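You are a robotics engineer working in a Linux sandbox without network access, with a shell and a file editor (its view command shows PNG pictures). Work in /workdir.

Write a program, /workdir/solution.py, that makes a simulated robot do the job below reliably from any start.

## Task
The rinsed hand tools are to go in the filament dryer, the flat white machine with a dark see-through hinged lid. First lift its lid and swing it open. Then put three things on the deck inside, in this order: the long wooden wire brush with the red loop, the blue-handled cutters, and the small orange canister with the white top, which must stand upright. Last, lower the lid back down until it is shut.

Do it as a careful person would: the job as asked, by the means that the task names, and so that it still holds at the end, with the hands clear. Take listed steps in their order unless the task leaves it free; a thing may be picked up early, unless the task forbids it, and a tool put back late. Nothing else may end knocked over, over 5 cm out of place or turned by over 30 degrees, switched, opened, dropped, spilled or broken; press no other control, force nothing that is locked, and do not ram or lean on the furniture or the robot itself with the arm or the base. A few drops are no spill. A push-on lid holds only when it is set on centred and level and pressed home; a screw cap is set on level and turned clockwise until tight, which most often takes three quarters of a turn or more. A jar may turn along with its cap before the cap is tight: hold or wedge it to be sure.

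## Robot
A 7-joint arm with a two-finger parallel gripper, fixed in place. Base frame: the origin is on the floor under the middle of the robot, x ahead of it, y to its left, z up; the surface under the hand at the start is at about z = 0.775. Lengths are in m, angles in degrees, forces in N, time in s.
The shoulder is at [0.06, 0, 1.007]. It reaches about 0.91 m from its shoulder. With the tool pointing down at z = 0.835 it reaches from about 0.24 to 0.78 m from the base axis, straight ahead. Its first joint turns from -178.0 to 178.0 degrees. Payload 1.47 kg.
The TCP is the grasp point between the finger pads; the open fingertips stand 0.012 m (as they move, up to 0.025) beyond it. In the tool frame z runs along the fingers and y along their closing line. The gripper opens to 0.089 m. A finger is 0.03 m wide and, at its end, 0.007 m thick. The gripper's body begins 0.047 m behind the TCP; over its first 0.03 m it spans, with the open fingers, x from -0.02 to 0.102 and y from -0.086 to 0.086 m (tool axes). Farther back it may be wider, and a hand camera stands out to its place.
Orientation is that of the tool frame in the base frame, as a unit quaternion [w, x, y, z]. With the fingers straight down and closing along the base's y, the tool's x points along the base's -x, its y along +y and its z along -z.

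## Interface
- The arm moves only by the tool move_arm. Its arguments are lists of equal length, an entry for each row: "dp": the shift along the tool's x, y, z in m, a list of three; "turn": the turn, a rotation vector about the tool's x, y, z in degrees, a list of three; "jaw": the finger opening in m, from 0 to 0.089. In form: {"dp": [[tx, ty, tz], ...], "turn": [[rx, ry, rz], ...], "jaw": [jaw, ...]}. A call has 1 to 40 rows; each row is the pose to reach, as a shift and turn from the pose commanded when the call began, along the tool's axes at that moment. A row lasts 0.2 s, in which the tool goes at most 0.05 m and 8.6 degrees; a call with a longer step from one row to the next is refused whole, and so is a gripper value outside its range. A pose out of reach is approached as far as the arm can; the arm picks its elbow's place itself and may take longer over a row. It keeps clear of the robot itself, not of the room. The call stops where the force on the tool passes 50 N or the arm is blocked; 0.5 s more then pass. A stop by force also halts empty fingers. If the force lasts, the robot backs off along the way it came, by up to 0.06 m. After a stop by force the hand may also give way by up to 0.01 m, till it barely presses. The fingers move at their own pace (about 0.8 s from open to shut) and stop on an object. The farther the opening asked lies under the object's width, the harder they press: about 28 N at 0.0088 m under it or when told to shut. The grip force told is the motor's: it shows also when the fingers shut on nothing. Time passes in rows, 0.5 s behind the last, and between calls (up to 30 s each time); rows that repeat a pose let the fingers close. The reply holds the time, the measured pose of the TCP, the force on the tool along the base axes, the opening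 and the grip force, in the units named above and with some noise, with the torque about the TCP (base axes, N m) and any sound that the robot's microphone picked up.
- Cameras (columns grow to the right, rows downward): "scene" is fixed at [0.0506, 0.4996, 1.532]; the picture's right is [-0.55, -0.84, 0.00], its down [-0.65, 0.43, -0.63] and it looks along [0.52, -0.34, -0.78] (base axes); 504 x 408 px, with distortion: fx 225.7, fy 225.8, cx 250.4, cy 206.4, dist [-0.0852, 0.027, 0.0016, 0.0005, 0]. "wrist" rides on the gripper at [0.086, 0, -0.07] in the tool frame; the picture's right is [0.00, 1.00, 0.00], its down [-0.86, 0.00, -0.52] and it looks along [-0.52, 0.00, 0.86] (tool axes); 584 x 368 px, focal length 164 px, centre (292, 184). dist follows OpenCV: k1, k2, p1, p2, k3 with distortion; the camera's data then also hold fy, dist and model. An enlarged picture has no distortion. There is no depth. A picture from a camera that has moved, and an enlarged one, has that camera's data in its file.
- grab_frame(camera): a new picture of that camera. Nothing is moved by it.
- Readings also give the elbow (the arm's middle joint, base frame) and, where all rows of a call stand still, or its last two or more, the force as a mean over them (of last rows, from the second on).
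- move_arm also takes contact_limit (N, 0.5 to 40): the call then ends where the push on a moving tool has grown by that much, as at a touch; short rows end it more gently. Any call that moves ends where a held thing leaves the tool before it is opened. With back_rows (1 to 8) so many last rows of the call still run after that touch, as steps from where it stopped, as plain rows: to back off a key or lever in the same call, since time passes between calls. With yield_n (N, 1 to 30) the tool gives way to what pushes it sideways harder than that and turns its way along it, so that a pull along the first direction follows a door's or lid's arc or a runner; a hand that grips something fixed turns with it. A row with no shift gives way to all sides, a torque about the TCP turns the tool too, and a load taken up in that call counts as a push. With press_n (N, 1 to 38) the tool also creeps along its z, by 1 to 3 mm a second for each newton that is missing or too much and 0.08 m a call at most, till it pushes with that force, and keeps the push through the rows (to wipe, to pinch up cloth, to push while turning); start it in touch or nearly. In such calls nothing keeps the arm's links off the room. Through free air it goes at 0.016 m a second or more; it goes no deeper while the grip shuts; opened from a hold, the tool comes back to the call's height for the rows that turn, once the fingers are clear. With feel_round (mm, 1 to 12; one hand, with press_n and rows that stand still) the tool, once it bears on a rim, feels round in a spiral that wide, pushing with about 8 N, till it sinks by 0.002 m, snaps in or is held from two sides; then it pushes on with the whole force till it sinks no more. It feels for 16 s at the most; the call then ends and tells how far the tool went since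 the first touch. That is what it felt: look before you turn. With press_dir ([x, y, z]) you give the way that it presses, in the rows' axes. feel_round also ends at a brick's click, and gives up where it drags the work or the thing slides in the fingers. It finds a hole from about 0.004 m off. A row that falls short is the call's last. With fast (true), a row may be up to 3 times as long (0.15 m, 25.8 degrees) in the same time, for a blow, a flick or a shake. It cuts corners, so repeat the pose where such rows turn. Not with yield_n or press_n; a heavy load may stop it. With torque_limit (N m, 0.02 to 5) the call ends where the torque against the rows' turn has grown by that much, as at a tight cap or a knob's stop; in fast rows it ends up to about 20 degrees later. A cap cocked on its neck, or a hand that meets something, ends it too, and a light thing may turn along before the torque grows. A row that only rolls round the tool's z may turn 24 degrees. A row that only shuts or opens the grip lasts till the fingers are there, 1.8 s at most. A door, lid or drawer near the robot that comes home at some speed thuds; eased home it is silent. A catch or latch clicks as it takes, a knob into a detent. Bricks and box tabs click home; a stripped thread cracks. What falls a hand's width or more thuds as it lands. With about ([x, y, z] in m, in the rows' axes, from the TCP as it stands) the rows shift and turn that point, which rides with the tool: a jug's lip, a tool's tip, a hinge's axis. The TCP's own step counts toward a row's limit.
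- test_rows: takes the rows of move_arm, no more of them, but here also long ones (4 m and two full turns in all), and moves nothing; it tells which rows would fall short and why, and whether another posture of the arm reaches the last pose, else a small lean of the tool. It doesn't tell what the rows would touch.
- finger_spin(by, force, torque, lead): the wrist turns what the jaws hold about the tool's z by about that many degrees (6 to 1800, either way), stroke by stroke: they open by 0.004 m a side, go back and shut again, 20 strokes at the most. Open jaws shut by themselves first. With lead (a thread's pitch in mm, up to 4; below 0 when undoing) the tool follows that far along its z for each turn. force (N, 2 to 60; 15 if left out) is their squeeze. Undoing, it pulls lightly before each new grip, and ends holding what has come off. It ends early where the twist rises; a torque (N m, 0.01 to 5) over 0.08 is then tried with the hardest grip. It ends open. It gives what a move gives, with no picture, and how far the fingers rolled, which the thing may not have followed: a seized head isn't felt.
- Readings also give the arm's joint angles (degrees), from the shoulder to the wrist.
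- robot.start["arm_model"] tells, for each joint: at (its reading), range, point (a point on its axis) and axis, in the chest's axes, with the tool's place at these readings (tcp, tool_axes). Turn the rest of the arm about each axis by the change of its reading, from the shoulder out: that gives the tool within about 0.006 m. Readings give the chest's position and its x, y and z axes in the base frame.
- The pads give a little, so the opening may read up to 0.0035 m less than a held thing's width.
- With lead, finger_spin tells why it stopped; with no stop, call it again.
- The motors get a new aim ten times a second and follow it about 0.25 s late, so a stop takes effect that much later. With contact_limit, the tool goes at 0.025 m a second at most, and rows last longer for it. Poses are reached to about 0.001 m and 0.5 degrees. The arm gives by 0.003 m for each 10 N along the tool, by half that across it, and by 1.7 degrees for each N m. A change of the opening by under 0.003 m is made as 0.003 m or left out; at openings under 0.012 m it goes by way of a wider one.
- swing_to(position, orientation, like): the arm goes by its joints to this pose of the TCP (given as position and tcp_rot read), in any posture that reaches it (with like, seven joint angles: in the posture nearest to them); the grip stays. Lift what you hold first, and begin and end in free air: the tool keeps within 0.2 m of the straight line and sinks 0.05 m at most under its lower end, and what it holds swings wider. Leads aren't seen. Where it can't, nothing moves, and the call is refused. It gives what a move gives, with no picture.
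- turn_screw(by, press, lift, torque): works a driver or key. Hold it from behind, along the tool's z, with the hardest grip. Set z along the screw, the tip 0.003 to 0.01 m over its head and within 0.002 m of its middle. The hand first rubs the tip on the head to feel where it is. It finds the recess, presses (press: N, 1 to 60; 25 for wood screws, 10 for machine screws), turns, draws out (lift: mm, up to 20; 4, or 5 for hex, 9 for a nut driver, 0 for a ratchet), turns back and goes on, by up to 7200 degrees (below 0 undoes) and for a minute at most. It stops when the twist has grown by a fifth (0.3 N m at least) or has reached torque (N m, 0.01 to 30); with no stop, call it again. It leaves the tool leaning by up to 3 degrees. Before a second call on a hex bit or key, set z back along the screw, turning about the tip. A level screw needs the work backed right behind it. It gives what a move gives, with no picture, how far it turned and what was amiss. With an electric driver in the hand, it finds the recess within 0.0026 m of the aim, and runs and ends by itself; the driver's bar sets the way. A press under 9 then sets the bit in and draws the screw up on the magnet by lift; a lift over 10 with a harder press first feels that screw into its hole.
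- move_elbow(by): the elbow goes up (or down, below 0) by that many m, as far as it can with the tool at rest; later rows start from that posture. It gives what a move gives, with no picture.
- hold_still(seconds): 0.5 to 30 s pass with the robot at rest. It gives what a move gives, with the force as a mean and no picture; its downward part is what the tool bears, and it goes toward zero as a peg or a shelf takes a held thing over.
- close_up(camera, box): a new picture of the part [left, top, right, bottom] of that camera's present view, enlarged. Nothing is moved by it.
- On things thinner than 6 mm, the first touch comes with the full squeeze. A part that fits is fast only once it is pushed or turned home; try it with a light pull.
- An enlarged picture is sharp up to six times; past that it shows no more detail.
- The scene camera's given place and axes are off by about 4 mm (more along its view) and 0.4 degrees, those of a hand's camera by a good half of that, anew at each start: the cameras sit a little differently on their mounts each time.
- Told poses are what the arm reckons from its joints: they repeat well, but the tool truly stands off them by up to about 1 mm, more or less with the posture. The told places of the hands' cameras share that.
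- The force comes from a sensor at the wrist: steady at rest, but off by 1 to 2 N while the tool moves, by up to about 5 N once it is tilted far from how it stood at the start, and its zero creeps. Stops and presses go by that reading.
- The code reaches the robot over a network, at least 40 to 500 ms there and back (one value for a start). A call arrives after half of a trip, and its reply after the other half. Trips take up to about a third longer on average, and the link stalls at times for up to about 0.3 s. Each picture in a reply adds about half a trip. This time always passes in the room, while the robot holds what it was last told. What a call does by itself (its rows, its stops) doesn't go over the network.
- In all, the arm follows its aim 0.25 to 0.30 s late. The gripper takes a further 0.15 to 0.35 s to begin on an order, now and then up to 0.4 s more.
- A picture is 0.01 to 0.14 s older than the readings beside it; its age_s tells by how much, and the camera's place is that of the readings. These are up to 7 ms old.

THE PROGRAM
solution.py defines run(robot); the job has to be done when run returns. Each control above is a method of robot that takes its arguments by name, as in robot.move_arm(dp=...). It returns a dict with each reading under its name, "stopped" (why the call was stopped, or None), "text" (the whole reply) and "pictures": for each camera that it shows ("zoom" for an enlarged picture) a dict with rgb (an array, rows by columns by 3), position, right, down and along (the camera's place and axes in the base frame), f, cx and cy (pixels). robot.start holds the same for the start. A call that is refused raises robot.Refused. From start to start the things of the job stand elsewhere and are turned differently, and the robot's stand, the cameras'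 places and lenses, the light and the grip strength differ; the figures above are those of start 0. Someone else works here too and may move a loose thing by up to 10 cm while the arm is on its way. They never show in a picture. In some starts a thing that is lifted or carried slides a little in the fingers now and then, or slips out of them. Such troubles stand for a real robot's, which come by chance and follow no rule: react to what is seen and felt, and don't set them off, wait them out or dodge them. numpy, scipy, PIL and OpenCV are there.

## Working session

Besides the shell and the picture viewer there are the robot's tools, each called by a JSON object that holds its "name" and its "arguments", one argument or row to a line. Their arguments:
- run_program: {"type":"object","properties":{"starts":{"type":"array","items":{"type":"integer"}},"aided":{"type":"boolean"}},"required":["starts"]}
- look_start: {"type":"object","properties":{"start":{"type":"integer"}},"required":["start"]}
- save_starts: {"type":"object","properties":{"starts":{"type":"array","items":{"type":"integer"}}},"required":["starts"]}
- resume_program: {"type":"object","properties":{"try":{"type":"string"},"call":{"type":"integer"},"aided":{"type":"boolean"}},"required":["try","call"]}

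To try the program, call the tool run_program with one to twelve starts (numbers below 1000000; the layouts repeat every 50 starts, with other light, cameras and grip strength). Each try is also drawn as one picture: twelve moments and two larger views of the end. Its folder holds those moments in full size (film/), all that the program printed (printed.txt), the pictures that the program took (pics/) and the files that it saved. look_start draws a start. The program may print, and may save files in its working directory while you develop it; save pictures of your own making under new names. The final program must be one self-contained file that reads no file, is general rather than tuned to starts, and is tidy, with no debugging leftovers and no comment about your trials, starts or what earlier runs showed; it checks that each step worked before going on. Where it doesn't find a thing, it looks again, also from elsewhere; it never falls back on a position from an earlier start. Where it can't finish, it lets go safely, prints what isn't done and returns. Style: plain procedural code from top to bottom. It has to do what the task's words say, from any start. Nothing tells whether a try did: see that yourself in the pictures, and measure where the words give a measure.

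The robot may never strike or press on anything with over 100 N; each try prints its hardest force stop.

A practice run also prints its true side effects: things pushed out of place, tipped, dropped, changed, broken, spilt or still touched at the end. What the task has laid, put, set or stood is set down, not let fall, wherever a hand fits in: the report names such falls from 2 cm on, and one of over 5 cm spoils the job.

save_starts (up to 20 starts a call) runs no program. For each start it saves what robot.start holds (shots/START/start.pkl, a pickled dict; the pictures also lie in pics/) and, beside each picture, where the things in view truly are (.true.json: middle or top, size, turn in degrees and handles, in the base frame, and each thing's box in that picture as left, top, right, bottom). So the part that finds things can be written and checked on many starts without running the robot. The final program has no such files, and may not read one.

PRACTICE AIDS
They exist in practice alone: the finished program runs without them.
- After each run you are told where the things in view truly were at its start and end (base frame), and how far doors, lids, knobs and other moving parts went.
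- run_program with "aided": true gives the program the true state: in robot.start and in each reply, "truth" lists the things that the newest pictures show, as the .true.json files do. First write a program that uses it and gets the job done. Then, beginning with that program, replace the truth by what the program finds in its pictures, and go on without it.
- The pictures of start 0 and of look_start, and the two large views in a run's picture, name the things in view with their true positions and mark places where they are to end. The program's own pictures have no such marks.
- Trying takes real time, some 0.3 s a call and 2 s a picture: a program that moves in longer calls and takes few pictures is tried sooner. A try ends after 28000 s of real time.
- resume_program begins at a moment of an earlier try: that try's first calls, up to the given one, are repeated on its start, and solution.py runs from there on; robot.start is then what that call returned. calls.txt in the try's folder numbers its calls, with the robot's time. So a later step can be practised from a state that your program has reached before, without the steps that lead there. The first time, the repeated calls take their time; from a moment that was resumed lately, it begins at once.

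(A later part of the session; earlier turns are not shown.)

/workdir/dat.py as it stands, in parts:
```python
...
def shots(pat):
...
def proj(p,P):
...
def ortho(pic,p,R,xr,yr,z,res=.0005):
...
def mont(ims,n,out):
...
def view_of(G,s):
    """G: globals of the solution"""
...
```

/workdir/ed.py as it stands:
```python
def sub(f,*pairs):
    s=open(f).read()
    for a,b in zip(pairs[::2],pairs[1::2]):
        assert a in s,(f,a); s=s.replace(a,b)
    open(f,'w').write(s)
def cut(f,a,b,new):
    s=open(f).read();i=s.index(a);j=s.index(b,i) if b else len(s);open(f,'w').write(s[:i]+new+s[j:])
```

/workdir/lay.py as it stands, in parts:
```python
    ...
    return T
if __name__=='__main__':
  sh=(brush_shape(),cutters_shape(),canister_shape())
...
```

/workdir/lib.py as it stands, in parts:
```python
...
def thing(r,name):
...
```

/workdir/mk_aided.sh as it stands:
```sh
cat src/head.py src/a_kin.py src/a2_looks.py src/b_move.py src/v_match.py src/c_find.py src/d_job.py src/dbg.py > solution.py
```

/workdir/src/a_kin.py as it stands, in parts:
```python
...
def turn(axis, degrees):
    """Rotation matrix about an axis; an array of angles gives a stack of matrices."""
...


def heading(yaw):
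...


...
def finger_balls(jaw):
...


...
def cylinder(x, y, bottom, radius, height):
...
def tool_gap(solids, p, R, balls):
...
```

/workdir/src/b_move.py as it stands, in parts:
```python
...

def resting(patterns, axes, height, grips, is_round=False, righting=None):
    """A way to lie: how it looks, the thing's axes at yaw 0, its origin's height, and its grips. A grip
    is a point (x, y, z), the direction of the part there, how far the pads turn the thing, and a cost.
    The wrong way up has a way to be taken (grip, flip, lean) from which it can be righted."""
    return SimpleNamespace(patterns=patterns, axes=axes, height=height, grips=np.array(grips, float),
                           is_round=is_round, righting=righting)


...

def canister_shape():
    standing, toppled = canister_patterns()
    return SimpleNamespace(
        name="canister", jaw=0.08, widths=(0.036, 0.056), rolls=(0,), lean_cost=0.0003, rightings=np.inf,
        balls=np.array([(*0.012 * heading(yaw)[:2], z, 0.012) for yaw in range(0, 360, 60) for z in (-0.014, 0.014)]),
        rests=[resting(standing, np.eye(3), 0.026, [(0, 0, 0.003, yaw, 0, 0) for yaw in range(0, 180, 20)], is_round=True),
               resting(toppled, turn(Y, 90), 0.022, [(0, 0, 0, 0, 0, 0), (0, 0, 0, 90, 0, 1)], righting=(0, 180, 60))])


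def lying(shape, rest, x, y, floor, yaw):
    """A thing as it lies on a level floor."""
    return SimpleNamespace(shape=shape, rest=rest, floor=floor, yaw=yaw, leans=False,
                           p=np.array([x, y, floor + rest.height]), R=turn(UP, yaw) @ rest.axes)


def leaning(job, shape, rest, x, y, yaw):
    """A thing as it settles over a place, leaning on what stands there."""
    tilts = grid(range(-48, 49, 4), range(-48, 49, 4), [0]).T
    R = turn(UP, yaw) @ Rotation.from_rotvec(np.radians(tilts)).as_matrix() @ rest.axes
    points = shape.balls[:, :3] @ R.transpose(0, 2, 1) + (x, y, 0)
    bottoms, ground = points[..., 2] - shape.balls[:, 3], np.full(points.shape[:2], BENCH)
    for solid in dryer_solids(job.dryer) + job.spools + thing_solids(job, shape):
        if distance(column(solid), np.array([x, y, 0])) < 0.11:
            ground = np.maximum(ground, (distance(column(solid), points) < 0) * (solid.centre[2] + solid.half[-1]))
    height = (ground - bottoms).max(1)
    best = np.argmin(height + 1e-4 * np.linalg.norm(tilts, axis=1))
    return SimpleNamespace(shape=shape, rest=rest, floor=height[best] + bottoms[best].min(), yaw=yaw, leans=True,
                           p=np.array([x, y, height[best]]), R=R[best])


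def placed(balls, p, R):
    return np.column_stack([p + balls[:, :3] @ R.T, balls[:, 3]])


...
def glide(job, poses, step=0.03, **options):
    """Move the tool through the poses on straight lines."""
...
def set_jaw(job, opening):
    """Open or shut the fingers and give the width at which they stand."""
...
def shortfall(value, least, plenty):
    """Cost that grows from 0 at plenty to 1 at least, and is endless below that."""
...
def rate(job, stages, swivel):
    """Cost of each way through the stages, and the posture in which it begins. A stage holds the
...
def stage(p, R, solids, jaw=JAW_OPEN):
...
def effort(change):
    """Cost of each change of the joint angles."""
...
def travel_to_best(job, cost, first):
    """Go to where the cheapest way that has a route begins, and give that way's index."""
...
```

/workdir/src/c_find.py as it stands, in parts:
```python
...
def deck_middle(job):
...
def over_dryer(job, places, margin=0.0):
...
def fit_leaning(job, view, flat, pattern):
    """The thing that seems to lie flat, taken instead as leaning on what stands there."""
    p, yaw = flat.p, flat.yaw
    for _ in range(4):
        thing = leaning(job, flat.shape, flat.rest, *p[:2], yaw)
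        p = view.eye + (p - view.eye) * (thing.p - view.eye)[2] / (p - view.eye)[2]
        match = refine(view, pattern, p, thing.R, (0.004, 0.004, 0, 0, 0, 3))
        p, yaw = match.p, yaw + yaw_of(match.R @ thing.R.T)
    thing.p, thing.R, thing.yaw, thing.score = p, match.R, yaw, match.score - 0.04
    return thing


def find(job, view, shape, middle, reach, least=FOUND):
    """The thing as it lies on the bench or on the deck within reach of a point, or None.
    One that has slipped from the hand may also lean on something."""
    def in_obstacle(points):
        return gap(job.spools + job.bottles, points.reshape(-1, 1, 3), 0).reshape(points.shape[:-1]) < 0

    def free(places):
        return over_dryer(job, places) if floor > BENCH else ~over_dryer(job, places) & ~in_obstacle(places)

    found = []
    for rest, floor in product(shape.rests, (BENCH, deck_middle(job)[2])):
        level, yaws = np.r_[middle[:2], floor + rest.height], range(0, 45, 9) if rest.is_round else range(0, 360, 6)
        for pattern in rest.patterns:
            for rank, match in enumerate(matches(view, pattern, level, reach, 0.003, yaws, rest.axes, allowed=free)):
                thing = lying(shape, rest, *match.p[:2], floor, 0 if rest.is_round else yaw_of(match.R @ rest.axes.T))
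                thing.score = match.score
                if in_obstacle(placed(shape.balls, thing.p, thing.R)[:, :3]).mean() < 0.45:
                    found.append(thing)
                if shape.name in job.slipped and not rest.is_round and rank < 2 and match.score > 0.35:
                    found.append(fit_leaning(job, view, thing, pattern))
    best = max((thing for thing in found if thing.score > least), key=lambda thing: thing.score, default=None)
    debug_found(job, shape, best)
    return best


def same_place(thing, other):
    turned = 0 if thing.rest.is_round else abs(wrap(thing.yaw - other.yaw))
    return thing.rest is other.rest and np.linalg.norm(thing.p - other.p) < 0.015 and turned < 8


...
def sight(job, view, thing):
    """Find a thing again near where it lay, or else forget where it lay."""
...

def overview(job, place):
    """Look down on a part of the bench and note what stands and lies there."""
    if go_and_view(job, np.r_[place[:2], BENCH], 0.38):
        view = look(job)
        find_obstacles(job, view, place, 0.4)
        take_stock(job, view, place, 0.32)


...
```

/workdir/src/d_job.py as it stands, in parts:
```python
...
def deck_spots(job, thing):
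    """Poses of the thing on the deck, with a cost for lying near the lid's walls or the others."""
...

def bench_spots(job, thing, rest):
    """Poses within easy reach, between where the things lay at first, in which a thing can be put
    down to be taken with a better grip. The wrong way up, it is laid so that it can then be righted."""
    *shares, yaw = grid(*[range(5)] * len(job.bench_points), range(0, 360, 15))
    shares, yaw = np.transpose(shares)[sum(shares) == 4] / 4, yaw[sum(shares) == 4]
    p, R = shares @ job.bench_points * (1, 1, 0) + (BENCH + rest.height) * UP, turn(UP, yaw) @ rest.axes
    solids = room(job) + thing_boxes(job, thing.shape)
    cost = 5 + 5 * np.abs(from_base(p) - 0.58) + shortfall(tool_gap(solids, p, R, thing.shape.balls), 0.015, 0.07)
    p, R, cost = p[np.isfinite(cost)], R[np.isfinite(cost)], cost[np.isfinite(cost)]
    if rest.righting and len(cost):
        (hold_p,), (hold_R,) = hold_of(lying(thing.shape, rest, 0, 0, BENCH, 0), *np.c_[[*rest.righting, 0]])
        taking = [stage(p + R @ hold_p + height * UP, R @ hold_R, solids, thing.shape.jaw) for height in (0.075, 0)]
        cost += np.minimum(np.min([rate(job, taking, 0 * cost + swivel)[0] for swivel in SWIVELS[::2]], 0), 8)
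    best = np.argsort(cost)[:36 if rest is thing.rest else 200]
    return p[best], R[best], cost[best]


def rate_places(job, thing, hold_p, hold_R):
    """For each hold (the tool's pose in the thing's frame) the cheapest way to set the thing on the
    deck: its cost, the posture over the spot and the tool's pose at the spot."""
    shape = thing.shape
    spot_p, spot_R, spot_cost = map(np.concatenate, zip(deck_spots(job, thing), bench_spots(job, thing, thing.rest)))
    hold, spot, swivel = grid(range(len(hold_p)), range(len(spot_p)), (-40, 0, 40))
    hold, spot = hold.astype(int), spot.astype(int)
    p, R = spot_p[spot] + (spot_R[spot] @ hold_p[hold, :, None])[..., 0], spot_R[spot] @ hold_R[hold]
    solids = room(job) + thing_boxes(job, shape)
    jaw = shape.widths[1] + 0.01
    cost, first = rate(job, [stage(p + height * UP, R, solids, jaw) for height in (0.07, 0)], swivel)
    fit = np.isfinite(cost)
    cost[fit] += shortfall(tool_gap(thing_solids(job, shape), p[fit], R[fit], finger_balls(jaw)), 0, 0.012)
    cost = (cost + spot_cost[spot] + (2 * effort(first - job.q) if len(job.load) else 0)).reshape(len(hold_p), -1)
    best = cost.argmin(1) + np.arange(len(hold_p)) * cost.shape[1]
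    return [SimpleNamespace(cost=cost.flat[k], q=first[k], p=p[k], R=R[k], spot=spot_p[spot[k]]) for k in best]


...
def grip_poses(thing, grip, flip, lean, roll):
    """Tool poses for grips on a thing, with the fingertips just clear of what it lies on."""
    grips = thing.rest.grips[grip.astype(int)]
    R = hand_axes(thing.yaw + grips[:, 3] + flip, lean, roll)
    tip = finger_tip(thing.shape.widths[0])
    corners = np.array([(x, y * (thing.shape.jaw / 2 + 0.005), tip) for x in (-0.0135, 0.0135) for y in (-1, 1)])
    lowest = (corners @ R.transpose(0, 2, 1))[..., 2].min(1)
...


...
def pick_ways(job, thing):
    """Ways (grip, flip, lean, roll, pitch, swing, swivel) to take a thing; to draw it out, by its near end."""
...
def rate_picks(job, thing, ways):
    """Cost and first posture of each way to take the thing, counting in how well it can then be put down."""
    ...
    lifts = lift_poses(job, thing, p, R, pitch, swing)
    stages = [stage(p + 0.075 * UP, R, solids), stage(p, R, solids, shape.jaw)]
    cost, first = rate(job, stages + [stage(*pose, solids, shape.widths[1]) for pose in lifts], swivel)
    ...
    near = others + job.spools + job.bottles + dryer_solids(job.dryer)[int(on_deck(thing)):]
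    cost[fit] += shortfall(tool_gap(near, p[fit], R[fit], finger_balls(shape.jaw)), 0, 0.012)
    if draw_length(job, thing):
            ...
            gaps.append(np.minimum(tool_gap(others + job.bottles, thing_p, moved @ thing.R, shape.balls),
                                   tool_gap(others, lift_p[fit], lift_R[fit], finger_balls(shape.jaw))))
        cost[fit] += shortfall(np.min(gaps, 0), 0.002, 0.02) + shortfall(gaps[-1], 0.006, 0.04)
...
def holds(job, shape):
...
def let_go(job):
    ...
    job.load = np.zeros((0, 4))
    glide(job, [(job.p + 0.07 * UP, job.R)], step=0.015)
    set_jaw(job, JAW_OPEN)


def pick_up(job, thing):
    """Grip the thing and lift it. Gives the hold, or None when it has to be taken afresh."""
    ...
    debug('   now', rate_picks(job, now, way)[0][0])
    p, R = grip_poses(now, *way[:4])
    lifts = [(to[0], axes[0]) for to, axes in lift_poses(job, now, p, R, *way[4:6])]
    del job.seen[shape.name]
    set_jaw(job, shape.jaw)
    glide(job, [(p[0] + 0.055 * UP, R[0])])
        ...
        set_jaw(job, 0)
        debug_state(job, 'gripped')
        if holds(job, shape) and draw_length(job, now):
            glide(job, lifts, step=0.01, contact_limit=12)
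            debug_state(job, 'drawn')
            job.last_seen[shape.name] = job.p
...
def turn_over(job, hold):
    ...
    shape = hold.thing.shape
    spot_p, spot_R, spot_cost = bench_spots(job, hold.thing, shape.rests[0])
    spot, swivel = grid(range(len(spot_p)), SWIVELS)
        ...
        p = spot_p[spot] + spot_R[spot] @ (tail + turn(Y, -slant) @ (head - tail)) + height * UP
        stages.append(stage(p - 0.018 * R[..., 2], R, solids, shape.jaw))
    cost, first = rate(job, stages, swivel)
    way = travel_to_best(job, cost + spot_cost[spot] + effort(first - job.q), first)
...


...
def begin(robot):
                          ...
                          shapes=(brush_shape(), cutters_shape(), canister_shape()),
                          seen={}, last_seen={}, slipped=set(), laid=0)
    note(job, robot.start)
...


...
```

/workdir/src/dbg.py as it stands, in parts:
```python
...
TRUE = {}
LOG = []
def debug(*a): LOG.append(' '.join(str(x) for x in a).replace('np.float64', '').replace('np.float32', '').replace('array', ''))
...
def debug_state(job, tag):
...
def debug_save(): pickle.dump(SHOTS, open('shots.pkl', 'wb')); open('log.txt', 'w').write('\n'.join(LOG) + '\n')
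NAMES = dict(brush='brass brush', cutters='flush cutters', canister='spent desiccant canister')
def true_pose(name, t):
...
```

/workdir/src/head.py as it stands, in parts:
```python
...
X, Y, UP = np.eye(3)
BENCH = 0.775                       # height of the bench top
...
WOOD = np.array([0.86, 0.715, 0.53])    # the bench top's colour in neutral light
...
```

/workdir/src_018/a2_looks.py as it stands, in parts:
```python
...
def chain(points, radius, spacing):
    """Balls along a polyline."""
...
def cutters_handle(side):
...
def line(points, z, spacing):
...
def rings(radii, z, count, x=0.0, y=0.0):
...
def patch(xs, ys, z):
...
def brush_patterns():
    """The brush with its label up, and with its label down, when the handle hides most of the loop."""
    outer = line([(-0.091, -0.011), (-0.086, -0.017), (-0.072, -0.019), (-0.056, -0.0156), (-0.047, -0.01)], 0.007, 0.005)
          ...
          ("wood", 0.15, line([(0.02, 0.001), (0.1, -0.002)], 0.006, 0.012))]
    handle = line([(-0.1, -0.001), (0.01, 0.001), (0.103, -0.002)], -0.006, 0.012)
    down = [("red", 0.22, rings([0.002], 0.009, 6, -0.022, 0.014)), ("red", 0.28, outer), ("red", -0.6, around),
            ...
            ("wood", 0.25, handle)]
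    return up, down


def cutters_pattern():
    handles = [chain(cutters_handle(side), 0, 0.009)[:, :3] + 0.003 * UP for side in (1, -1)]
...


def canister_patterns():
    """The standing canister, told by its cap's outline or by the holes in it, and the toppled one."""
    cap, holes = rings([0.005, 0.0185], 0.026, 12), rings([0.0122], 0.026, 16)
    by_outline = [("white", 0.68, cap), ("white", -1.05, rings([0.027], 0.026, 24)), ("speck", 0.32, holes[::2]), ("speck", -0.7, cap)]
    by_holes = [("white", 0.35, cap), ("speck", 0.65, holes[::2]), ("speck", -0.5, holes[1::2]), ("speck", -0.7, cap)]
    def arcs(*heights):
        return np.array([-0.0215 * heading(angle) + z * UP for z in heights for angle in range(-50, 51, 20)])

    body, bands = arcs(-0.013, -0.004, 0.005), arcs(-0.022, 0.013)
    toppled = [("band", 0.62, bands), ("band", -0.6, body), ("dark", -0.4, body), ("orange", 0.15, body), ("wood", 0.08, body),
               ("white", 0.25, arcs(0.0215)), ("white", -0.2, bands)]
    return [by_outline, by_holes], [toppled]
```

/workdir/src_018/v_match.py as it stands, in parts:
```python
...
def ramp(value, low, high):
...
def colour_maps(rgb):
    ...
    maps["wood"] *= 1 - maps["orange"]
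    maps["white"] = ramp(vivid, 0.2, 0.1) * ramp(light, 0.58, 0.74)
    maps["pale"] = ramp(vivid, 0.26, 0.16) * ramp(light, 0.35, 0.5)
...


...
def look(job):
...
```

View /workdir/v/a.png

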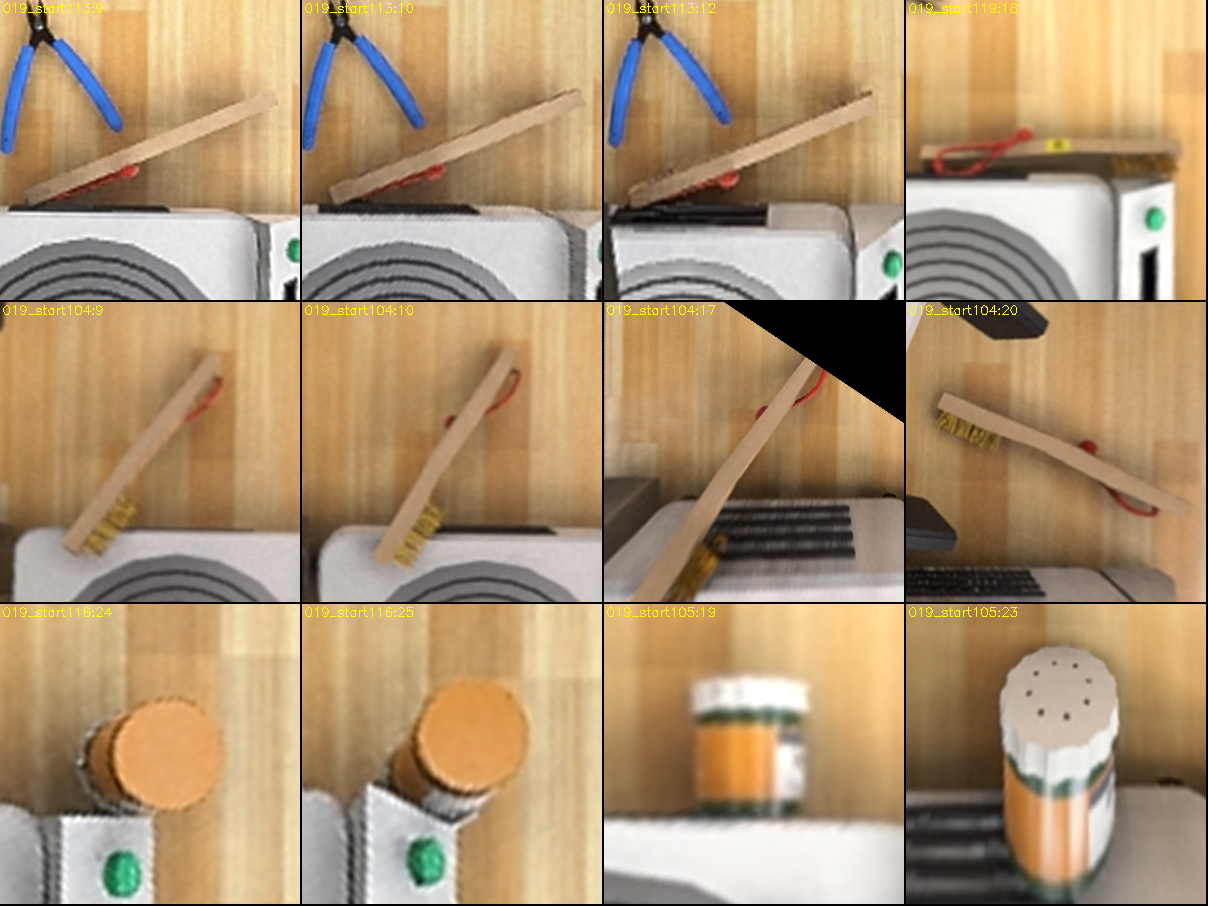

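```bash
cd /workdir; cat > e1.py <<'EOF'
from ed import *
f='src/a2_looks.py'
sub(f,'"""The brush with its label up, and with its label down, when the handle hides most of the loop."""',
'"""The brush label up, label down (the handle hides most of the loop), on its bristles and on its back."""',
'''    return up, down
''','''    loop = np.vstack([outer, inner]) + 0.002 * UP
    edge_on = [("red", 0.3, rings([0.002], 0.011, 6, -0.022, 0.011)), ("red", 0.35, loop), ("red", -0.5, loop + 0.009 * UP),
               ("red", -0.5, loop - 0.014 * UP), ("red", -0.4, patch((-0.008, 0), [0.011], 0.011)), ("wood", 0.2, handle)]
    head = patch(np.linspace(0.054, 0.096, 9), [-0.02], 0)
    return up, down, edge_on + [("wood", 0.12, head), ("brass", -0.3, head + 0.028 * Y)], edge_on + [("brass", 0.15, head)]
''',
'"""The standing canister, told by its cap\'s outline or by the holes in it, and the toppled one."""\n    cap, holes',
'''"""The standing canister, told by its cap's outline or by the holes in it, the toppled and the upturned one."""
    def arcs(*heights):
        return np.array([-0.0215 * heading(angle) + z * UP for z in heights for angle in range(-50, 51, 20)])

    cap, holes''',
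'''    def arcs(*heights):
        return np.array([-0.0215 * heading(angle) + z * UP for z in heights for angle in range(-50, 51, 20)])

    body''','    body',
'''    return [by_outline, by_holes], [toppled]''','''    base = rings([0.005, 0.012, 0.0175], -0.026, 12)
    upturned = [("orange", 0.7, base), ("orange", -0.7, rings([0.027], -0.026, 24)), ("speck", -1, base),
                ("speck", 0.4, rings([0.0225], -0.026, 24)), ("band", 0.3, rings([0.0215], -0.021, 24))]
    return [by_outline, by_holes], [toppled], [upturned]''')
f='src/b_move.py'
cut(f,'def resting(','def lying(','''def resting(patterns, axes, height, grips, is_round=False, righting=None, onward=None):
    """A way to lie: how it looks, the thing's axes at yaw 0, its origin's height, and its grips. A grip
    is a point (x, y, z), the direction of the part there, how far the pads turn the thing, and a cost.
    The wrong way up has a way to take it (grip, flip, lean) for righting it, or a way to lie that leads on."""
    return SimpleNamespace(patterns=patterns, axes=axes, height=height, grips=np.array(grips, float),
                           is_round=is_round, righting=righting, onward=onward)


def brush_shape():
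    label_up, label_down, on_bristles, on_back = brush_patterns()
    middle, head = [(0.012, 0, 0, 0, 0, 0), (0.03, 0, 0, 0, 0, 0.4)], (0.078, -0.0085, 0, 0, 0, 2.5)
    return SimpleNamespace(
        name="brush", jaws=(0.046, 0.028), widths=(0.008, 0.038), rolls=range(-15, 16, 5), lean_cost=0.0002, rightings=6,
        balls=np.vstack([chain([(-0.097, 0, 0), (0.099, 0, 0)], 0.008, 0.014),
                         chain([(0.05, -0.017, 0), (0.095, -0.017, 0)], 0.008, 0.014),
                         chain([(-0.075, -0.011, 0.003), (-0.055, -0.009, 0.003)], 0.007, 0.03)]),
        rests=[resting([label_up], np.eye(3), 0.008, middle + [(-0.05, -0.002, 0, 0, -12, 4), head]),
               resting([label_down], turn(X, 168), 0.011, middle + [(-0.05, -0.002, 0, 0, 12, 4), head], righting=(3, 180, 60)),
               resting([on_bristles], turn(X, 90), 0.022, middle + [head], onward=resting([], turn(X, 55), 0.022, [])),
               resting([on_back], turn(X, -90), 0.008, middle + [head], onward=resting([], turn(X, -45), 0.01, []))])


def cutters_shape():
    grips = [(-0.012, side * 0.03, 0, skew - side * 25.5, skew, abs(skew) / 15) for side in (1, -1) for skew in (0, -24, 24)]
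    return SimpleNamespace(
        name="cutters", jaws=(0.038, 0.024), widths=(0.005, 0.02), rolls=(-5, 0, 5), lean_cost=0.0006, rightings=np.inf,
        balls=np.vstack([chain(cutters_handle(1), 0.005, 0.01), chain(cutters_handle(-1), 0.005, 0.01),
                         chain([(0.03, 0, 0), (0.055, 0, 0)], 0.007, 0.01)]),
        rests=[resting([cutters_pattern()], np.eye(3), 0.005, grips)])


def canister_shape():
    standing, toppled, upturned = canister_patterns()
    all_round = [(0, 0, 0.003, yaw, 0, 0) for yaw in range(0, 180, 12)]
    on_side = resting(toppled, turn(Y, 90), 0.022, [(0, 0, 0, 0, 0, 0), (0, 0, 0, 90, 0, 1)], righting=(0, 180, 60))
    return SimpleNamespace(
        name="canister", jaws=(0.08, 0.06), widths=(0.036, 0.056), rolls=(0,), lean_cost=0.0003, rightings=np.inf,
        balls=np.array([(*0.012 * heading(yaw)[:2], z, 0.012) for yaw in range(0, 360, 60) for z in (-0.014, 0.014)]),
        rests=[resting(standing, np.eye(3), 0.026, all_round, is_round=True), on_side,
               resting(upturned, turn(Y, 180), 0.026, all_round, is_round=True, onward=on_side)])


''')
sub(f,'floor=floor, yaw=yaw, leans=False,','floor=floor, yaw=yaw, leans=False, jaw=shape.jaws[0],',
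'''    return SimpleNamespace(shape=shape, rest=rest, floor=height[best] + bottoms[best].min(), yaw=yaw, leans=True,
                           p=np.array([x, y, height[best]]), R=R[best])''','''    thing = lying(shape, rest, x, y, height[best] + bottoms[best].min(), yaw)
    thing.p[2], thing.R = height[best], R[best]
    thing.leans = height[best] > 0.012 + rest.height + (deck_middle(job)[2] if over_dryer(job, thing.p) else BENCH)
    return thing''')
f='src/c_find.py'
sub(f,'''    thing.p, thing.R, thing.yaw, thing.score = p, match.R, yaw, match.score - 0.04
''','''    thing.p, thing.R, thing.yaw, thing.score = p, match.R, yaw, (match.score - 0.02) * thing.leans
''','''    One that has slipped from the hand may also lean on something."""''','''    One that has slipped from the hand may lie any way up, or lean on something."""''',
'''    found = []
    for rest, floor in product(shape.rests, (BENCH, deck_middle(job)[2])):''','''    found, slipped = [], shape.name in job.slipped
    for rest, floor in product(shape.rests if slipped else shape.rests[:2], (BENCH, deck_middle(job)[2])):''',
'if shape.name in job.slipped and not rest.is_round','if slipped and not rest.is_round')
f='src/d_job.py'
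sub(f,'thing.shape.jaw / 2','thing.jaw / 2','''R @ hold_R, solids, thing.shape.jaw) for''','''R @ hold_R, solids, thing.shape.jaws[0]) for''',
'''    best = np.argsort(cost)[:36 if rest is thing.rest else 200]''','''    best = np.argsort(cost)[:count]''','def bench_spots(job, thing, rest):','def bench_spots(job, thing, rest, count):',
'''    spot_p, spot_R, spot_cost = map(np.concatenate, zip(deck_spots(job, thing), bench_spots(job, thing, thing.rest)))''',
'''    spots = deck_spots(job, thing), bench_spots(job, thing, thing.rest.onward or thing.rest, 48)
    spot_p, spot_R, spot_cost = map(np.concatenate, zip(*spots))''',
'bench_spots(job, hold.thing, shape.rests[0])','bench_spots(job, hold.thing, shape.rests[0], 200)',
'for height in (0.07, 0)], swivel)','for height in (0.04, 0)], swivel)',
'stage(p, R, solids, shape.jaw)]','stage(p, R, solids, thing.jaw)]',
'cost[fit] += shortfall(tool_gap(near, p[fit], R[fit], finger_balls(shape.jaw)), 0, 0.012)',
'''cost[fit] += 3 * shortfall(tool_gap(near, p[fit], R[fit], finger_balls(thing.jaw)), -0.001, 0.01)
    for failed in job.failed:
        cost += 1.5 * ((ways[:2].T == failed[:2]).all(1) & (np.abs(lean - failed[2]) < 15))''',
'lift_R[fit], finger_balls(shape.jaw))','lift_R[fit], finger_balls(thing.jaw))',
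'R, solids, shape.jaw))\n    cost, first = rate(job, stages, swivel)','R, solids, shape.jaws[0]))\n    cost, first = rate(job, stages, swivel)',
'''    glide(job, [(job.p + 0.07 * UP, job.R)], step=0.015)
''','''    along_pads = UP - job.R[:, 1] * job.R[2, 1]
    glide(job, [(job.p + 0.035 * along_pads + height * UP, job.R) for height in (0, 0.035)], step=0.015)
''',
'seen={}, last_seen={}, slipped=set(), laid=0)','seen={}, last_seen={}, slipped=set(), failed=[], laid=0)')
cut(f,'def pick_up(job','    p, R = grip_poses(now','''def approach(job, thing):
    """Bring the hand over the thing in the best way to take it, and look at it from there. Gives the
    thing as it shows now and the way, or None twice if it is gone or can't be taken so."""
    ways = pick_ways(job, thing)
    for thing.jaw in thing.shape.jaws:
        cost, first = rate_picks(job, thing, ways)
        best = travel_to_best(job, cost + effort(first - job.q), first)
        if best is not None:
            break
    else:
        debug('no way to pick', cost.min())
        del job.seen[thing.shape.name]
        return None, None
    debug('pick', thing.shape.name, ways[:, best], first[best], thing.jaw, cost[best])
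    now, way = sight(job, look(job), thing), ways[:, best, None]
    job.failed.append(ways[:, best].copy())
    way[-1] = job.q[2]
    if now is None or not same_place(now, thing):
        return None, None
    now.jaw = thing.jaw
    return (now, way) if np.isfinite(rate_picks(job, now, way)[0][0]) else (None, None)


def pick_up(job, thing):
    """Grip the thing and lift it. Gives the hold, or None when it has to be taken afresh."""
    shape = thing.shape
    now, way = approach(job, thing)
    if now is None:
        return None
''')
sub(f,'set_jaw(job, shape.jaw)','set_jaw(job, now.jaw)','''        debug_state(job, 'gripped')
''','''        debug_state(job, 'gripped')
        if holds(job, shape):
            job.failed = []
''')
sub('src/b_move.py','''    return thing.rest is other''' if 0 else 'def placed(','def placed(')
sub('src/c_find.py','return thing.rest is other.rest and np.linalg.norm(thing.p - other.p) < 0.015 and turned < 8','return thing.rest is other.rest and np.linalg.norm((thing.p - other.p)[:2]) < 0.015 and turned < 8')
EOF
python3 e1.py; sh mk_aided.sh
cat > refind.py <<'EOF'
"""offline: find in saved shots; args run name k k k ..."""
from dat import *
import lay,sys,time
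from lay import *
G=lay.G
def jobof(s):
    job=SimpleNamespace(dryer=SimpleNamespace(p=s['dryer'][0],R=s['dryer'][1]),bottles=[],seen={},slipped={'brush','cutters','canister'});D=job.dryer
    job.spools=[cylinder(*(D.p+D.R@(u,v,0))[:2],BENCH,.1,.068) for u,v in((.44,.565),(.24,.565),(.455,.762),(.25,.767),(.04,.553))]
    return job
SH={s.name:s for s in (brush_shape(),cutters_shape(),canister_shape())}
def go(s,name):
    job=jobof(s);v=view_of(G,s);TRUE.clear();TRUE.update(s['all']);LOG.clear();t=s['all'][NAMES[name]];got=[]
    G['max']=lambda *a,**k:(got.extend(a[0]) or max(got,**k)) if 'default' in k else max(*a,**k)
    t0=time.time();find(job,v,SH[name],np.array(t['centre']),.13,least=0);t0=time.time()-t0
    o={}
    for g in got:
        k=str([r is g.rest for r in g.shape.rests].index(True))+'L'*int(g.leans);o[k]=max(o.get(k,0),g.score)
    print(s['id'][9:],LOG[-1].strip()[len(name):],'||',' '.join(f'{k}:{x:.2f}' for k,x in sorted(o.items())),f'{t0:.1f}s',flush=True)
if __name__=='__main__':
    for a in sys.argv[1:]:
        run,name,ks=a.split(':');S=list(shots(run))
        for k in ks.split(','):go(S[int(k)],name)
EOF
python3 refind.py 019_start113:brush:9,10,12 019_start119:brush:18,19 019_start104:brush:9,10,11,17,19,20 018_start50:brush:3,6,7,8,9,10,11 019_start110:brush:14 019_start116:canister:24,25,26 019_start105:canister:19,23,3 | sed 's/  */ /g'
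```

```text
113:9 0.91 rest 2 at [ 0.185 0.17 -0.03 ] yaw 22 | true [ 0.1783 0.1669 -0.038 ] tilt 90 ERR 7mm -91deg || 0:0.44 0L:0.44 1:0.48 1L:0.46 2:0.91 2L:0.30 3:0.79 3L:0.50 1.0s
113:10 0.78 rest 2 at [ 0.1847 0.1738 -0.03 ] yaw 28 | true [ 0.1783 0.1669 -0.038 ] tilt 90 ERR 9mm -85deg || 0:0.41 0L:0.40 1:0.47 1L:0.43 2:0.78 3:0.63 3L:0.35 1.0s
113:12 0.74 rest 2 at [ 0.181 0.1701 -0.03 ] yaw 30 | true [ 0.1783 0.1669 -0.038 ] tilt 90 ERR 4mm -83deg || 0:0.40 0L:0.34 1:0.48 1L:0.43 2:0.74 2L:0.60 3:0.55 3L:0.52 0.8s
119:18 0.86 rest 0 at [ 0.2068 0.1458 -0.044 ] yaw 0 | true [ 0.2106 0.1484 -0.041 ] tilt 46 ERR 5mm -4deg || 0:0.86 1:0.49 1L:0.47 2:0.80 2L:0.52 3:0.64 3L:0.39 1.0s
119:19 0.80 rest 2 at [ 0.2038 0.1749 -0.03 ] yaw 28 | true [ 0.2106 0.1484 -0.041 ] tilt 46 ERR 27mm 24deg || 0:0.79 1:0.47 2:0.80 2L:0.50 3:0.63 3L:0.51 1.0s
104:9 0.57 rest 1 at [ 0.1054 0.2005 -0.041 ] yaw -128 | true [ 0.1073 0.192 -0.024 ] tilt 161 ERR 9mm 172deg || 0:0.26 1:0.57 1L:0.53 2:0.55 3:0.47 0.7s
104:10 0.65 rest 1 at [ 0.1108 0.1889 -0.041 ] yaw -123 | true [ 0.1073 0.192 -0.024 ] tilt 161 ERR 5mm 177deg || 0:0.22 1:0.65 1L:0.58 2:0.55 3:0.49 3L:0.46 0.7s
104:11 0.61 rest 2 at [ 0.18 0.2583 -0.03 ] yaw 34 | true [ 0.1073 0.192 -0.024 ] tilt 161 ERR 98mm -26deg || 0:0.30 1:0.59 2:0.61 3:0.55 0.8s
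104:17 0.73 LEANS 28 rest 1 at [ 0.1042 0.1896 -0.017 ] yaw -120 | true [ 0.1073 0.192 -0.024 ] tilt 161 ERR 4mm -180deg || 0:0.31 1:0.69 1L:0.73 2:0.65 3:0.64 0.8s
104:19 0.63 rest 1 at [ 0.2223 0.2173 -0.041 ] yaw 158 | true [ 0.2199 0.2185 -0.05 ] tilt 168 ERR 3mm -178deg || 0:0.34 1:0.63 1L:0.42 2:0.60 2L:0.50 3:0.50 1.0s
104:20 0.87 rest 1 at [ 0.2226 0.2146 -0.041 ] yaw 156 | true [ 0.2197 0.2194 -0.05 ] tilt 168 ERR 6mm 180deg || 0:0.38 1:0.87 2:0.80 3:0.67 0.9s
50:3 0.94 rest 0 at [ 0.3337 0.485 -0.044 ] yaw 132 | true [ 0.3317 0.4846 -0.044 ] tilt 5 ERR 2mm -3deg || 0:0.94 0L:0.57 1:0.63 1L:0.51 2:0.74 2L:0.53 3:0.64 3L:0.56 0.7s
50:6 0.94 rest 0 at [ 0.3322 0.4838 -0.044 ] yaw 134 | true [ 0.3315 0.4843 -0.044 ] tilt 5 ERR 1mm -1deg || 0:0.94 0L:0.75 1:0.66 1L:0.49 2:0.80 2L:0.46 3:0.75 0.7s
50:7 0.94 rest 0 at [ 0.3334 0.3809 -0.044 ] yaw 134 | true [ 0.3333 0.3811 -0.046 ] tilt 0 ERR 0mm -1deg || 0:0.94 1:0.63 2:0.76 3:0.73 0.7s
50:8 0.91 rest 0 at [ 0.3332 0.3802 -0.044 ] yaw 133 | true [ 0.3333 0.3811 -0.046 ] tilt 0 ERR 1mm -2deg || 0:0.91 1:0.64 2:0.82 3:0.73 0.7s
50:9 0.83 rest 2 at [ 0.1445 0.5034 -0.03 ] yaw 7 | true [ 0.1711 0.4645 -0.015 ] tilt 157 ERR 47mm 170deg || 0:0.41 0L:0.34 1:0.72 1L:0.81 2:0.83 2L:0.51 3:0.55 3L:0.23 0.8s
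50:10 0.84 rest 1 at [ 0.1679 0.4705 -0.041 ] yaw 15 | true [ 0.1711 0.4645 -0.015 ] tilt 157 ERR 7mm 178deg || 0:0.40 0L:0.35 1:0.84 1L:0.80 2:0.72 2L:0.60 3:0.62 3L:0.65 0.8s
50:11 0.79 LEANS 28 rest 1 at [ 0.1727 0.4656 -0.0043] yaw 13 | true [ 0.1711 0.4645 -0.015 ] tilt 157 ERR 2mm 176deg || 0:0.42 0L:0.37 1:0.79 1L:0.79 2:0.77 2L:0.34 3:0.61 3L:0.61 0.8s
110:14 0.91 rest 0 at [0.1419 0.0083 0.011 ] yaw -135 | true [0.1398 0.0092 0.007 ] tilt 1 ERR 2mm -0deg || 0:0.91 1:0.55 2:0.70 2L:0.27 3:0.62 1.1s
116:24 0.47 rest 0 at [0.2644 0.0096 0.029 ] yaw 0 | true [ 0.2998 0.1426 -0.026 ] tilt 180 ERR 138mm 0deg || 0:0.47 1:0.44 2:0.19 0.4s
116:25 0.43 rest 1 at [0.279 0.0691 0.025 ] yaw 178 | true [ 0.2998 0.1426 -0.026 ] tilt 180 ERR 76mm 178deg || 0:0.35 1:0.43 2:0.16 0.4s
116:26 0.42 rest 0 at [0.1995 0.0894 0.029 ] yaw 0 | true [ 0.2998 0.1426 -0.026 ] tilt 180 ERR 114mm 0deg || 0:0.42 1:0.33 2:0.34 0.3s
105:19 0.73 rest 1 at [ 0.1845 0.1425 -0.03 ] yaw -47 | true [ 0.1853 0.1521 -0.03 ] tilt 88 ERR 10mm -47deg || 0:0.41 1:0.73 2:0.25 0.5s
105:23 0.46 rest 0 at [ 0.1897 0.1847 -0.026 ] yaw 0 | true [ 0.1853 0.1521 -0.03 ] tilt 88 ERR 33mm 0deg || 0:0.46 1:0.38 2:0.15 0.4s
105:3 0.94 rest 0 at [ 0.3734 0.1901 -0.026 ] yaw 0 | true [ 0.3729 0.1909 -0.026 ] tilt 0 ERR 1mm 0deg || 0:0.94 1:0.33 2:0.17 0.3s
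```

```bash
cd /workdir; cat > hs.py <<'EOF'
from refind import *
def hsv(rgb):
    rgb=rgb.astype(np.float32)/255
    hue,vivid,light=cv2.split(cv2.cvtColor(rgb,cv2.COLOR_RGB2HSV))
    wood=(np.abs(hue-34)<18)&(vivid>.18)&(vivid<.65)&(light>.35)&(light<.99)
    rgb*=WOOD/np.median(rgb[wood&(light>=np.median(light[wood]))],axis=0)
    return cv2.cvtColor(rgb,cv2.COLOR_RGB2HSV),rgb
ims=[];seen=set()
for s in shots('01[6-9]*'):
    t=s['truth'] and [x for x in s['truth'] if x['name']=='brass brush']
    if not t or s['tag']!='overview' or t[0]['tilt']>2 or t[0]['centre'][2]>.8 or s['id'].split(':')[0] in seen: continue
    seen.add(s['id'].split(':')[0])
    p,R=true_pose('brush',t[0]);H,rgb=hsv(s['pic']['rgb'])
    def at(P):
        u,v=proj(s['pic'],p+P@R.T);return np.median(H[v.astype(int),u.astype(int)],0)
    try: a=at(patch(np.linspace(.02,.095,20),[0],.006));b=at(patch(np.linspace(-.05,.095,20),[.03,.04,-.045],-.006))
    except Exception: continue
    print(s['id'],a.round(2),b.round(2))
    if len(ims)<24:
        pic=dict(s['pic']);im=ortho(pic,p,R,(-.12,.12),(-.05,.05),.006,.0008);pic['rgb']=np.clip(np.dstack([(42-H[...,0])/16]*3)*255,0,255).astype('uint8');ims+=[im,ortho(pic,p,R,(-.12,.12),(-.05,.05),.006,.0008)]
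mont(ims,4,'v/a.png')
EOF
python3 hs.py
```

```text
016_start14:7 [30.15  0.39  0.71] [34.31  0.44  0.81]
016_start20:7 [31.84  0.34  0.78] [35.25  0.45  0.85]
016_start21:10 [32.38  0.33  0.78] [35.4   0.47  0.84]
016_start22:10 [32.26  0.33  0.75] [36.34  0.43  0.79]
016_start30:7 [31.13  0.38  0.71] [33.89  0.47  0.83]
016_start31:9 [31.85  0.38  0.81] [35.07  0.48  0.87]
016_start32:7 [30.43  0.39  0.82] [33.9   0.45  0.86]
016_start4:7 [31.6   0.33  0.77] [35.13  0.45  0.78]
017_start28:6 [28.73  0.29  0.74] [34.23  0.41  0.81]
017_start29:9 [30.33  0.35  0.81] [34.72  0.46  0.89]
017_start33:7 [30.62  0.31  0.77] [35.58  0.43  0.84]
017_start34:7 [31.51  0.3   0.77] [36.09  0.43  0.84]
017_start35:7 [30.33  0.34  0.77] [35.16  0.45  0.85]
017_start36:7 [29.79  0.34  0.73] [34.59  0.42  0.83]
017_start37:7 [30.64  0.32  0.81] [35.03  0.45  0.87]
017_start38:7 [32.32  0.32  0.79] [36.26  0.43  0.84]
018_start50:7 [31.39  0.39  0.72] [35.46  0.46  0.83]
018_start51:9 [31.21  0.34  0.8 ] [35.39  0.45  0.89]
018_start52:7 [30.26  0.36  0.84] [35.71  0.47  0.91]
018_start53:7 [30.12  0.4   0.72] [34.13  0.47  0.83]
018_start55:7 [33.98  0.33  0.92] [44.11  0.42  0.94]
018_start56:7 [30.02  0.35  0.79] [35.08  0.45  0.87]
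018_start58:7 [30.77  0.37  0.71] [34.65  0.48  0.78]
018_start60:7 [31.73  0.31  0.76] [36.36  0.43  0.84]
018_start65:7 [31.37  0.31  0.76] [35.87  0.43  0.83]
018_start67:7 [29.65  0.32  0.76] [34.35  0.43  0.85]
018_start71:11 [32.14  0.33  0.79] [35.62  0.45  0.83]
018_start89:7 [30.24  0.34  0.8 ] [34.87  0.46  0.86]
019_start102:7 [29.84  0.36  0.77] [34.05  0.43  0.84]
019_start104:7 [31.41  0.32  0.78] [35.97  0.43  0.84]
019_start105:7 [30.67  0.3   0.78] [35.4   0.43  0.84]
019_start107:14 [30.52  0.31  0.88] [36.81  0.43  0.97]
019_start110:7 [30.74  0.32  0.76] [35.81  0.42  0.84]
019_start113:7 [31.16  0.34  0.78] [35.65  0.45  0.86]
019_start116:10 [30.5   0.35  0.83] [34.72  0.46  0.91]
019_start119:14 [28.98  0.33  0.75] [33.97  0.45  0.84]
```

View /workdir/v/a.png

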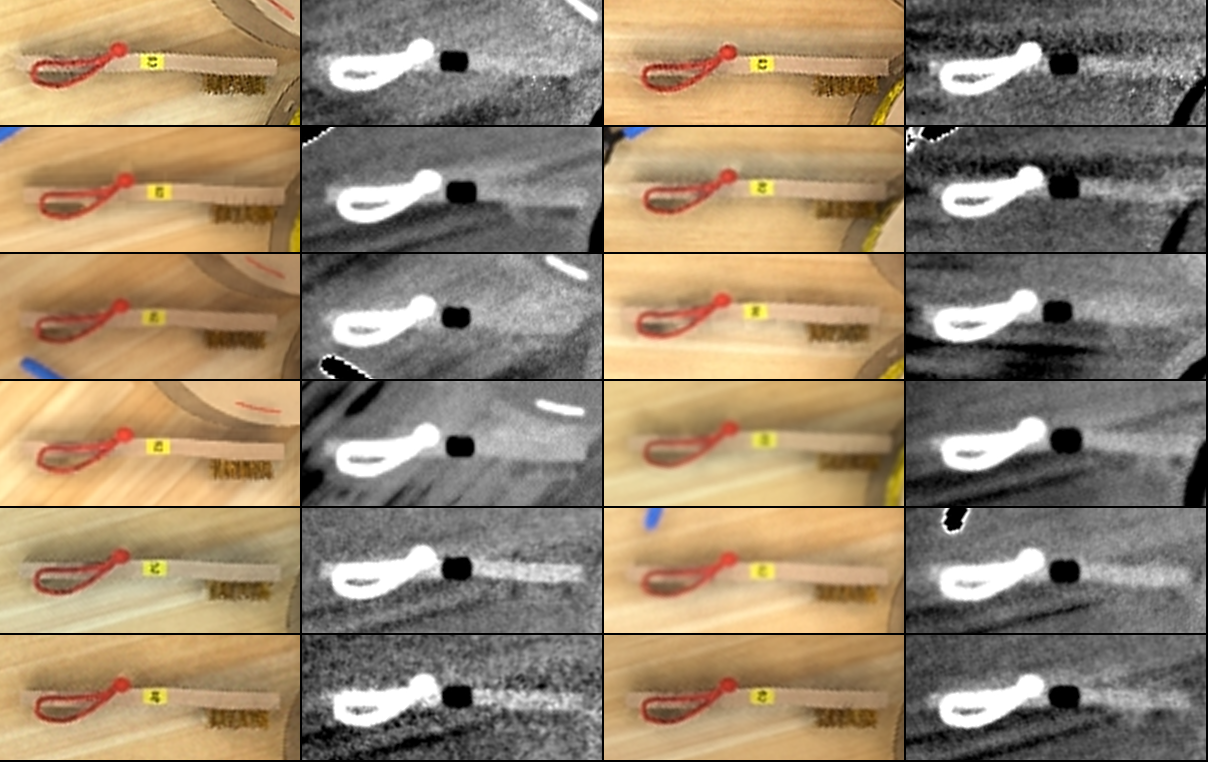

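```bash
cd /workdir; cat > e1.py <<'EOF'
from ed import *
sub('src/v_match.py','''    maps["white"] =''','''    maps["tan"] = maps["wood"] * ramp(hue * vivid, 14.3, 12.3)
    maps["white"] =''')
EOF
python3 e1.py; sh mk_aided.sh; cat > hs.py <<'EOF'
from refind import *
ims=[];seen=set()
for s in shots('01[6-9]*'):
    t=s['truth'] and [x for x in s['truth'] if x['name']=='brass brush']
    if not t or s['tag'] not in('overview','pick_up') or t[0]['centre'][2]>.825: continue
    key=(s['id'].split(':')[0],t[0]['tilt']>20,t[0]['tilt']>20 and s['tag'])
    if key in seen or np.linalg.norm(np.array(t[0]['centre'])-s['pic']['position'])>.45 or 2<t[0]['tilt']<20: continue
    seen.add(key)
    p,R=true_pose('brush',t[0]);v=view_of(G,s)
    if t[0]['tilt']==90:R=R@turn(UP,-90)
    pic=dict(s['pic']);im=ortho(pic,p,R,(-.12,.12),(-.04,.04),.006,.0012);pic['rgb']=(np.dstack([np.maximum(v.maps['red'],v.maps['tan']*.7),np.maximum(v.maps['tan']*.7,v.maps['brass']),v.maps['tan']*.7])*255).astype('uint8');ims+=[im,ortho(pic,p,R,(-.12,.12),(-.04,.04),.006,.0012)]
mont(ims,6,'v/a.png')
EOF
python3 hs.py
```

```text
(no output)
```

View /workdir/v/a.png

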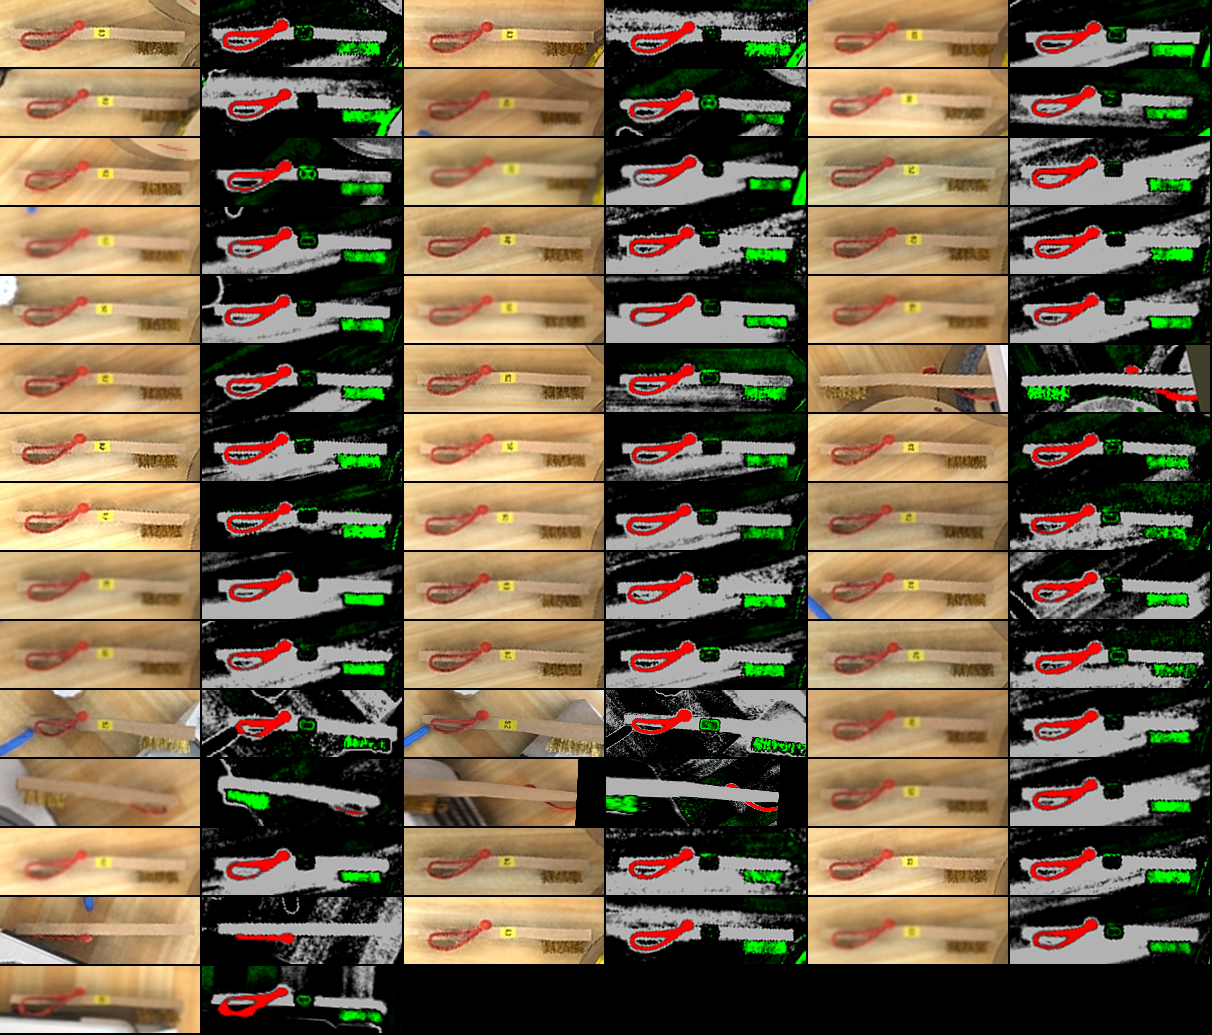

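```bash
cd /workdir; cat > e1.py <<'EOF'
from ed import *
f='src/a2_looks.py'
cut(f,'    handle = line([(-0.1, -0.001)','def cutters_pattern','''    handle = line([(-0.097, -0.001), (0.01, 0.001), (0.1, -0.002)], 0, 0.012)
    down = [("red", 0.15, rings([0.002], 0.009, 6, -0.022, 0.014)), ("red", 0.25, outer), ("red", -0.6, around),
            ("brass", 0.3, bristles), ("brass", -0.3, patch((0.035, 0.075, 0.112), (-0.034, 0.002), 0)),
            ("tan", 0.35, handle - 0.006 * UP), ("tan", -0.1, handle + 0.014 * Y)]
    loop, back = np.vstack([outer, inner]) + 0.002 * UP, handle + 0.008 * Y
    on_bristles = [("red", 0.22, rings([0.002], 0.011, 6, -0.022, 0.011)), ("red", 0.28, loop), ("red", -0.6, loop + 0.009 * UP),
                   ("red", -0.6, back - 0.002 * UP), ("red", -0.4, patch((-0.008, 0), [0.011], 0.011)),
                   ("tan", 0.4, back), ("tan", -0.15, np.vstack([back + 0.012 * UP, back - 0.012 * UP])),
                   ("brass", -0.5, patch(np.linspace(0.054, 0.096, 5), [0], 0.02) * (1, 1, -1)),
                   ("brass", -0.5, patch(np.linspace(0.054, 0.096, 5), [0], 0.02)), ("yellow", -1, back[8:11])]
    return up, down, on_bristles


''')
sub(f,'label down (the handle hides most of the loop), on its bristles and on its back.','label down (when the handle hides most of the loop), and on its bristles.')
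sub('src/b_move.py','label_up, label_down, on_bristles, on_back =','label_up, label_down, on_bristles =',''',
               resting([on_back], turn(X, -90), 0.008, middle + [head], onward=resting([], turn(X, -45), 0.01, []))])''','])')
EOF
python3 e1.py; sh mk_aided.sh; cat > rb.py <<'EOF'
from refind import *
name=sys.argv[1];lo,hi=map(float,sys.argv[2:4]);cnt={}
for s in shots(sys.argv[4] if len(sys.argv)>4 else '*'):
    t=s['truth'] and [x for x in s['truth'] if x['name']==NAMES[name]]
    if not t or not s['dryer'] or s['tag'] not in('overview','pick_up','approach','look_at_deck','x') or not lo<=t[0]['tilt']<=hi or np.linalg.norm(np.array(t[0]['centre'])-s['pic']['position'])>.47: continue
    key=s['id'].split(':')[0],s['tag'],round(t[0]['tilt']/4);cnt[key]=cnt.get(key,0)+1
    if cnt[key]<=int(sys.argv[5] if len(sys.argv)>5 else 3): print(s['tag'][:4],end=' ');go(s,name)
EOF
python3 rb.py brush 20 180 | sed -E 's/  */ /g; s/ at \[[^]]*\]//; s/ \| true \[[^]]*\]//; s/ [0-9.]+s$//; s/yaw -?[0-9]+//'
```

```text
Traceback (most recent call last):
  File "/workdir/rb.py", line 3, in <module>
    for s in shots(sys.argv[4] if len(sys.argv)>4 else '*'):
             ~~~~~^^^^^^^^^^^^^^^^^^^^^^^^^^^^^^^^^^^^^^^^^
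  File "/workdir/dat.py", line 9, in shots
    if s['cam']=='scene': continue
       ~^^^^^^^
TypeError: tuple indices must be integers or slices, not str
```

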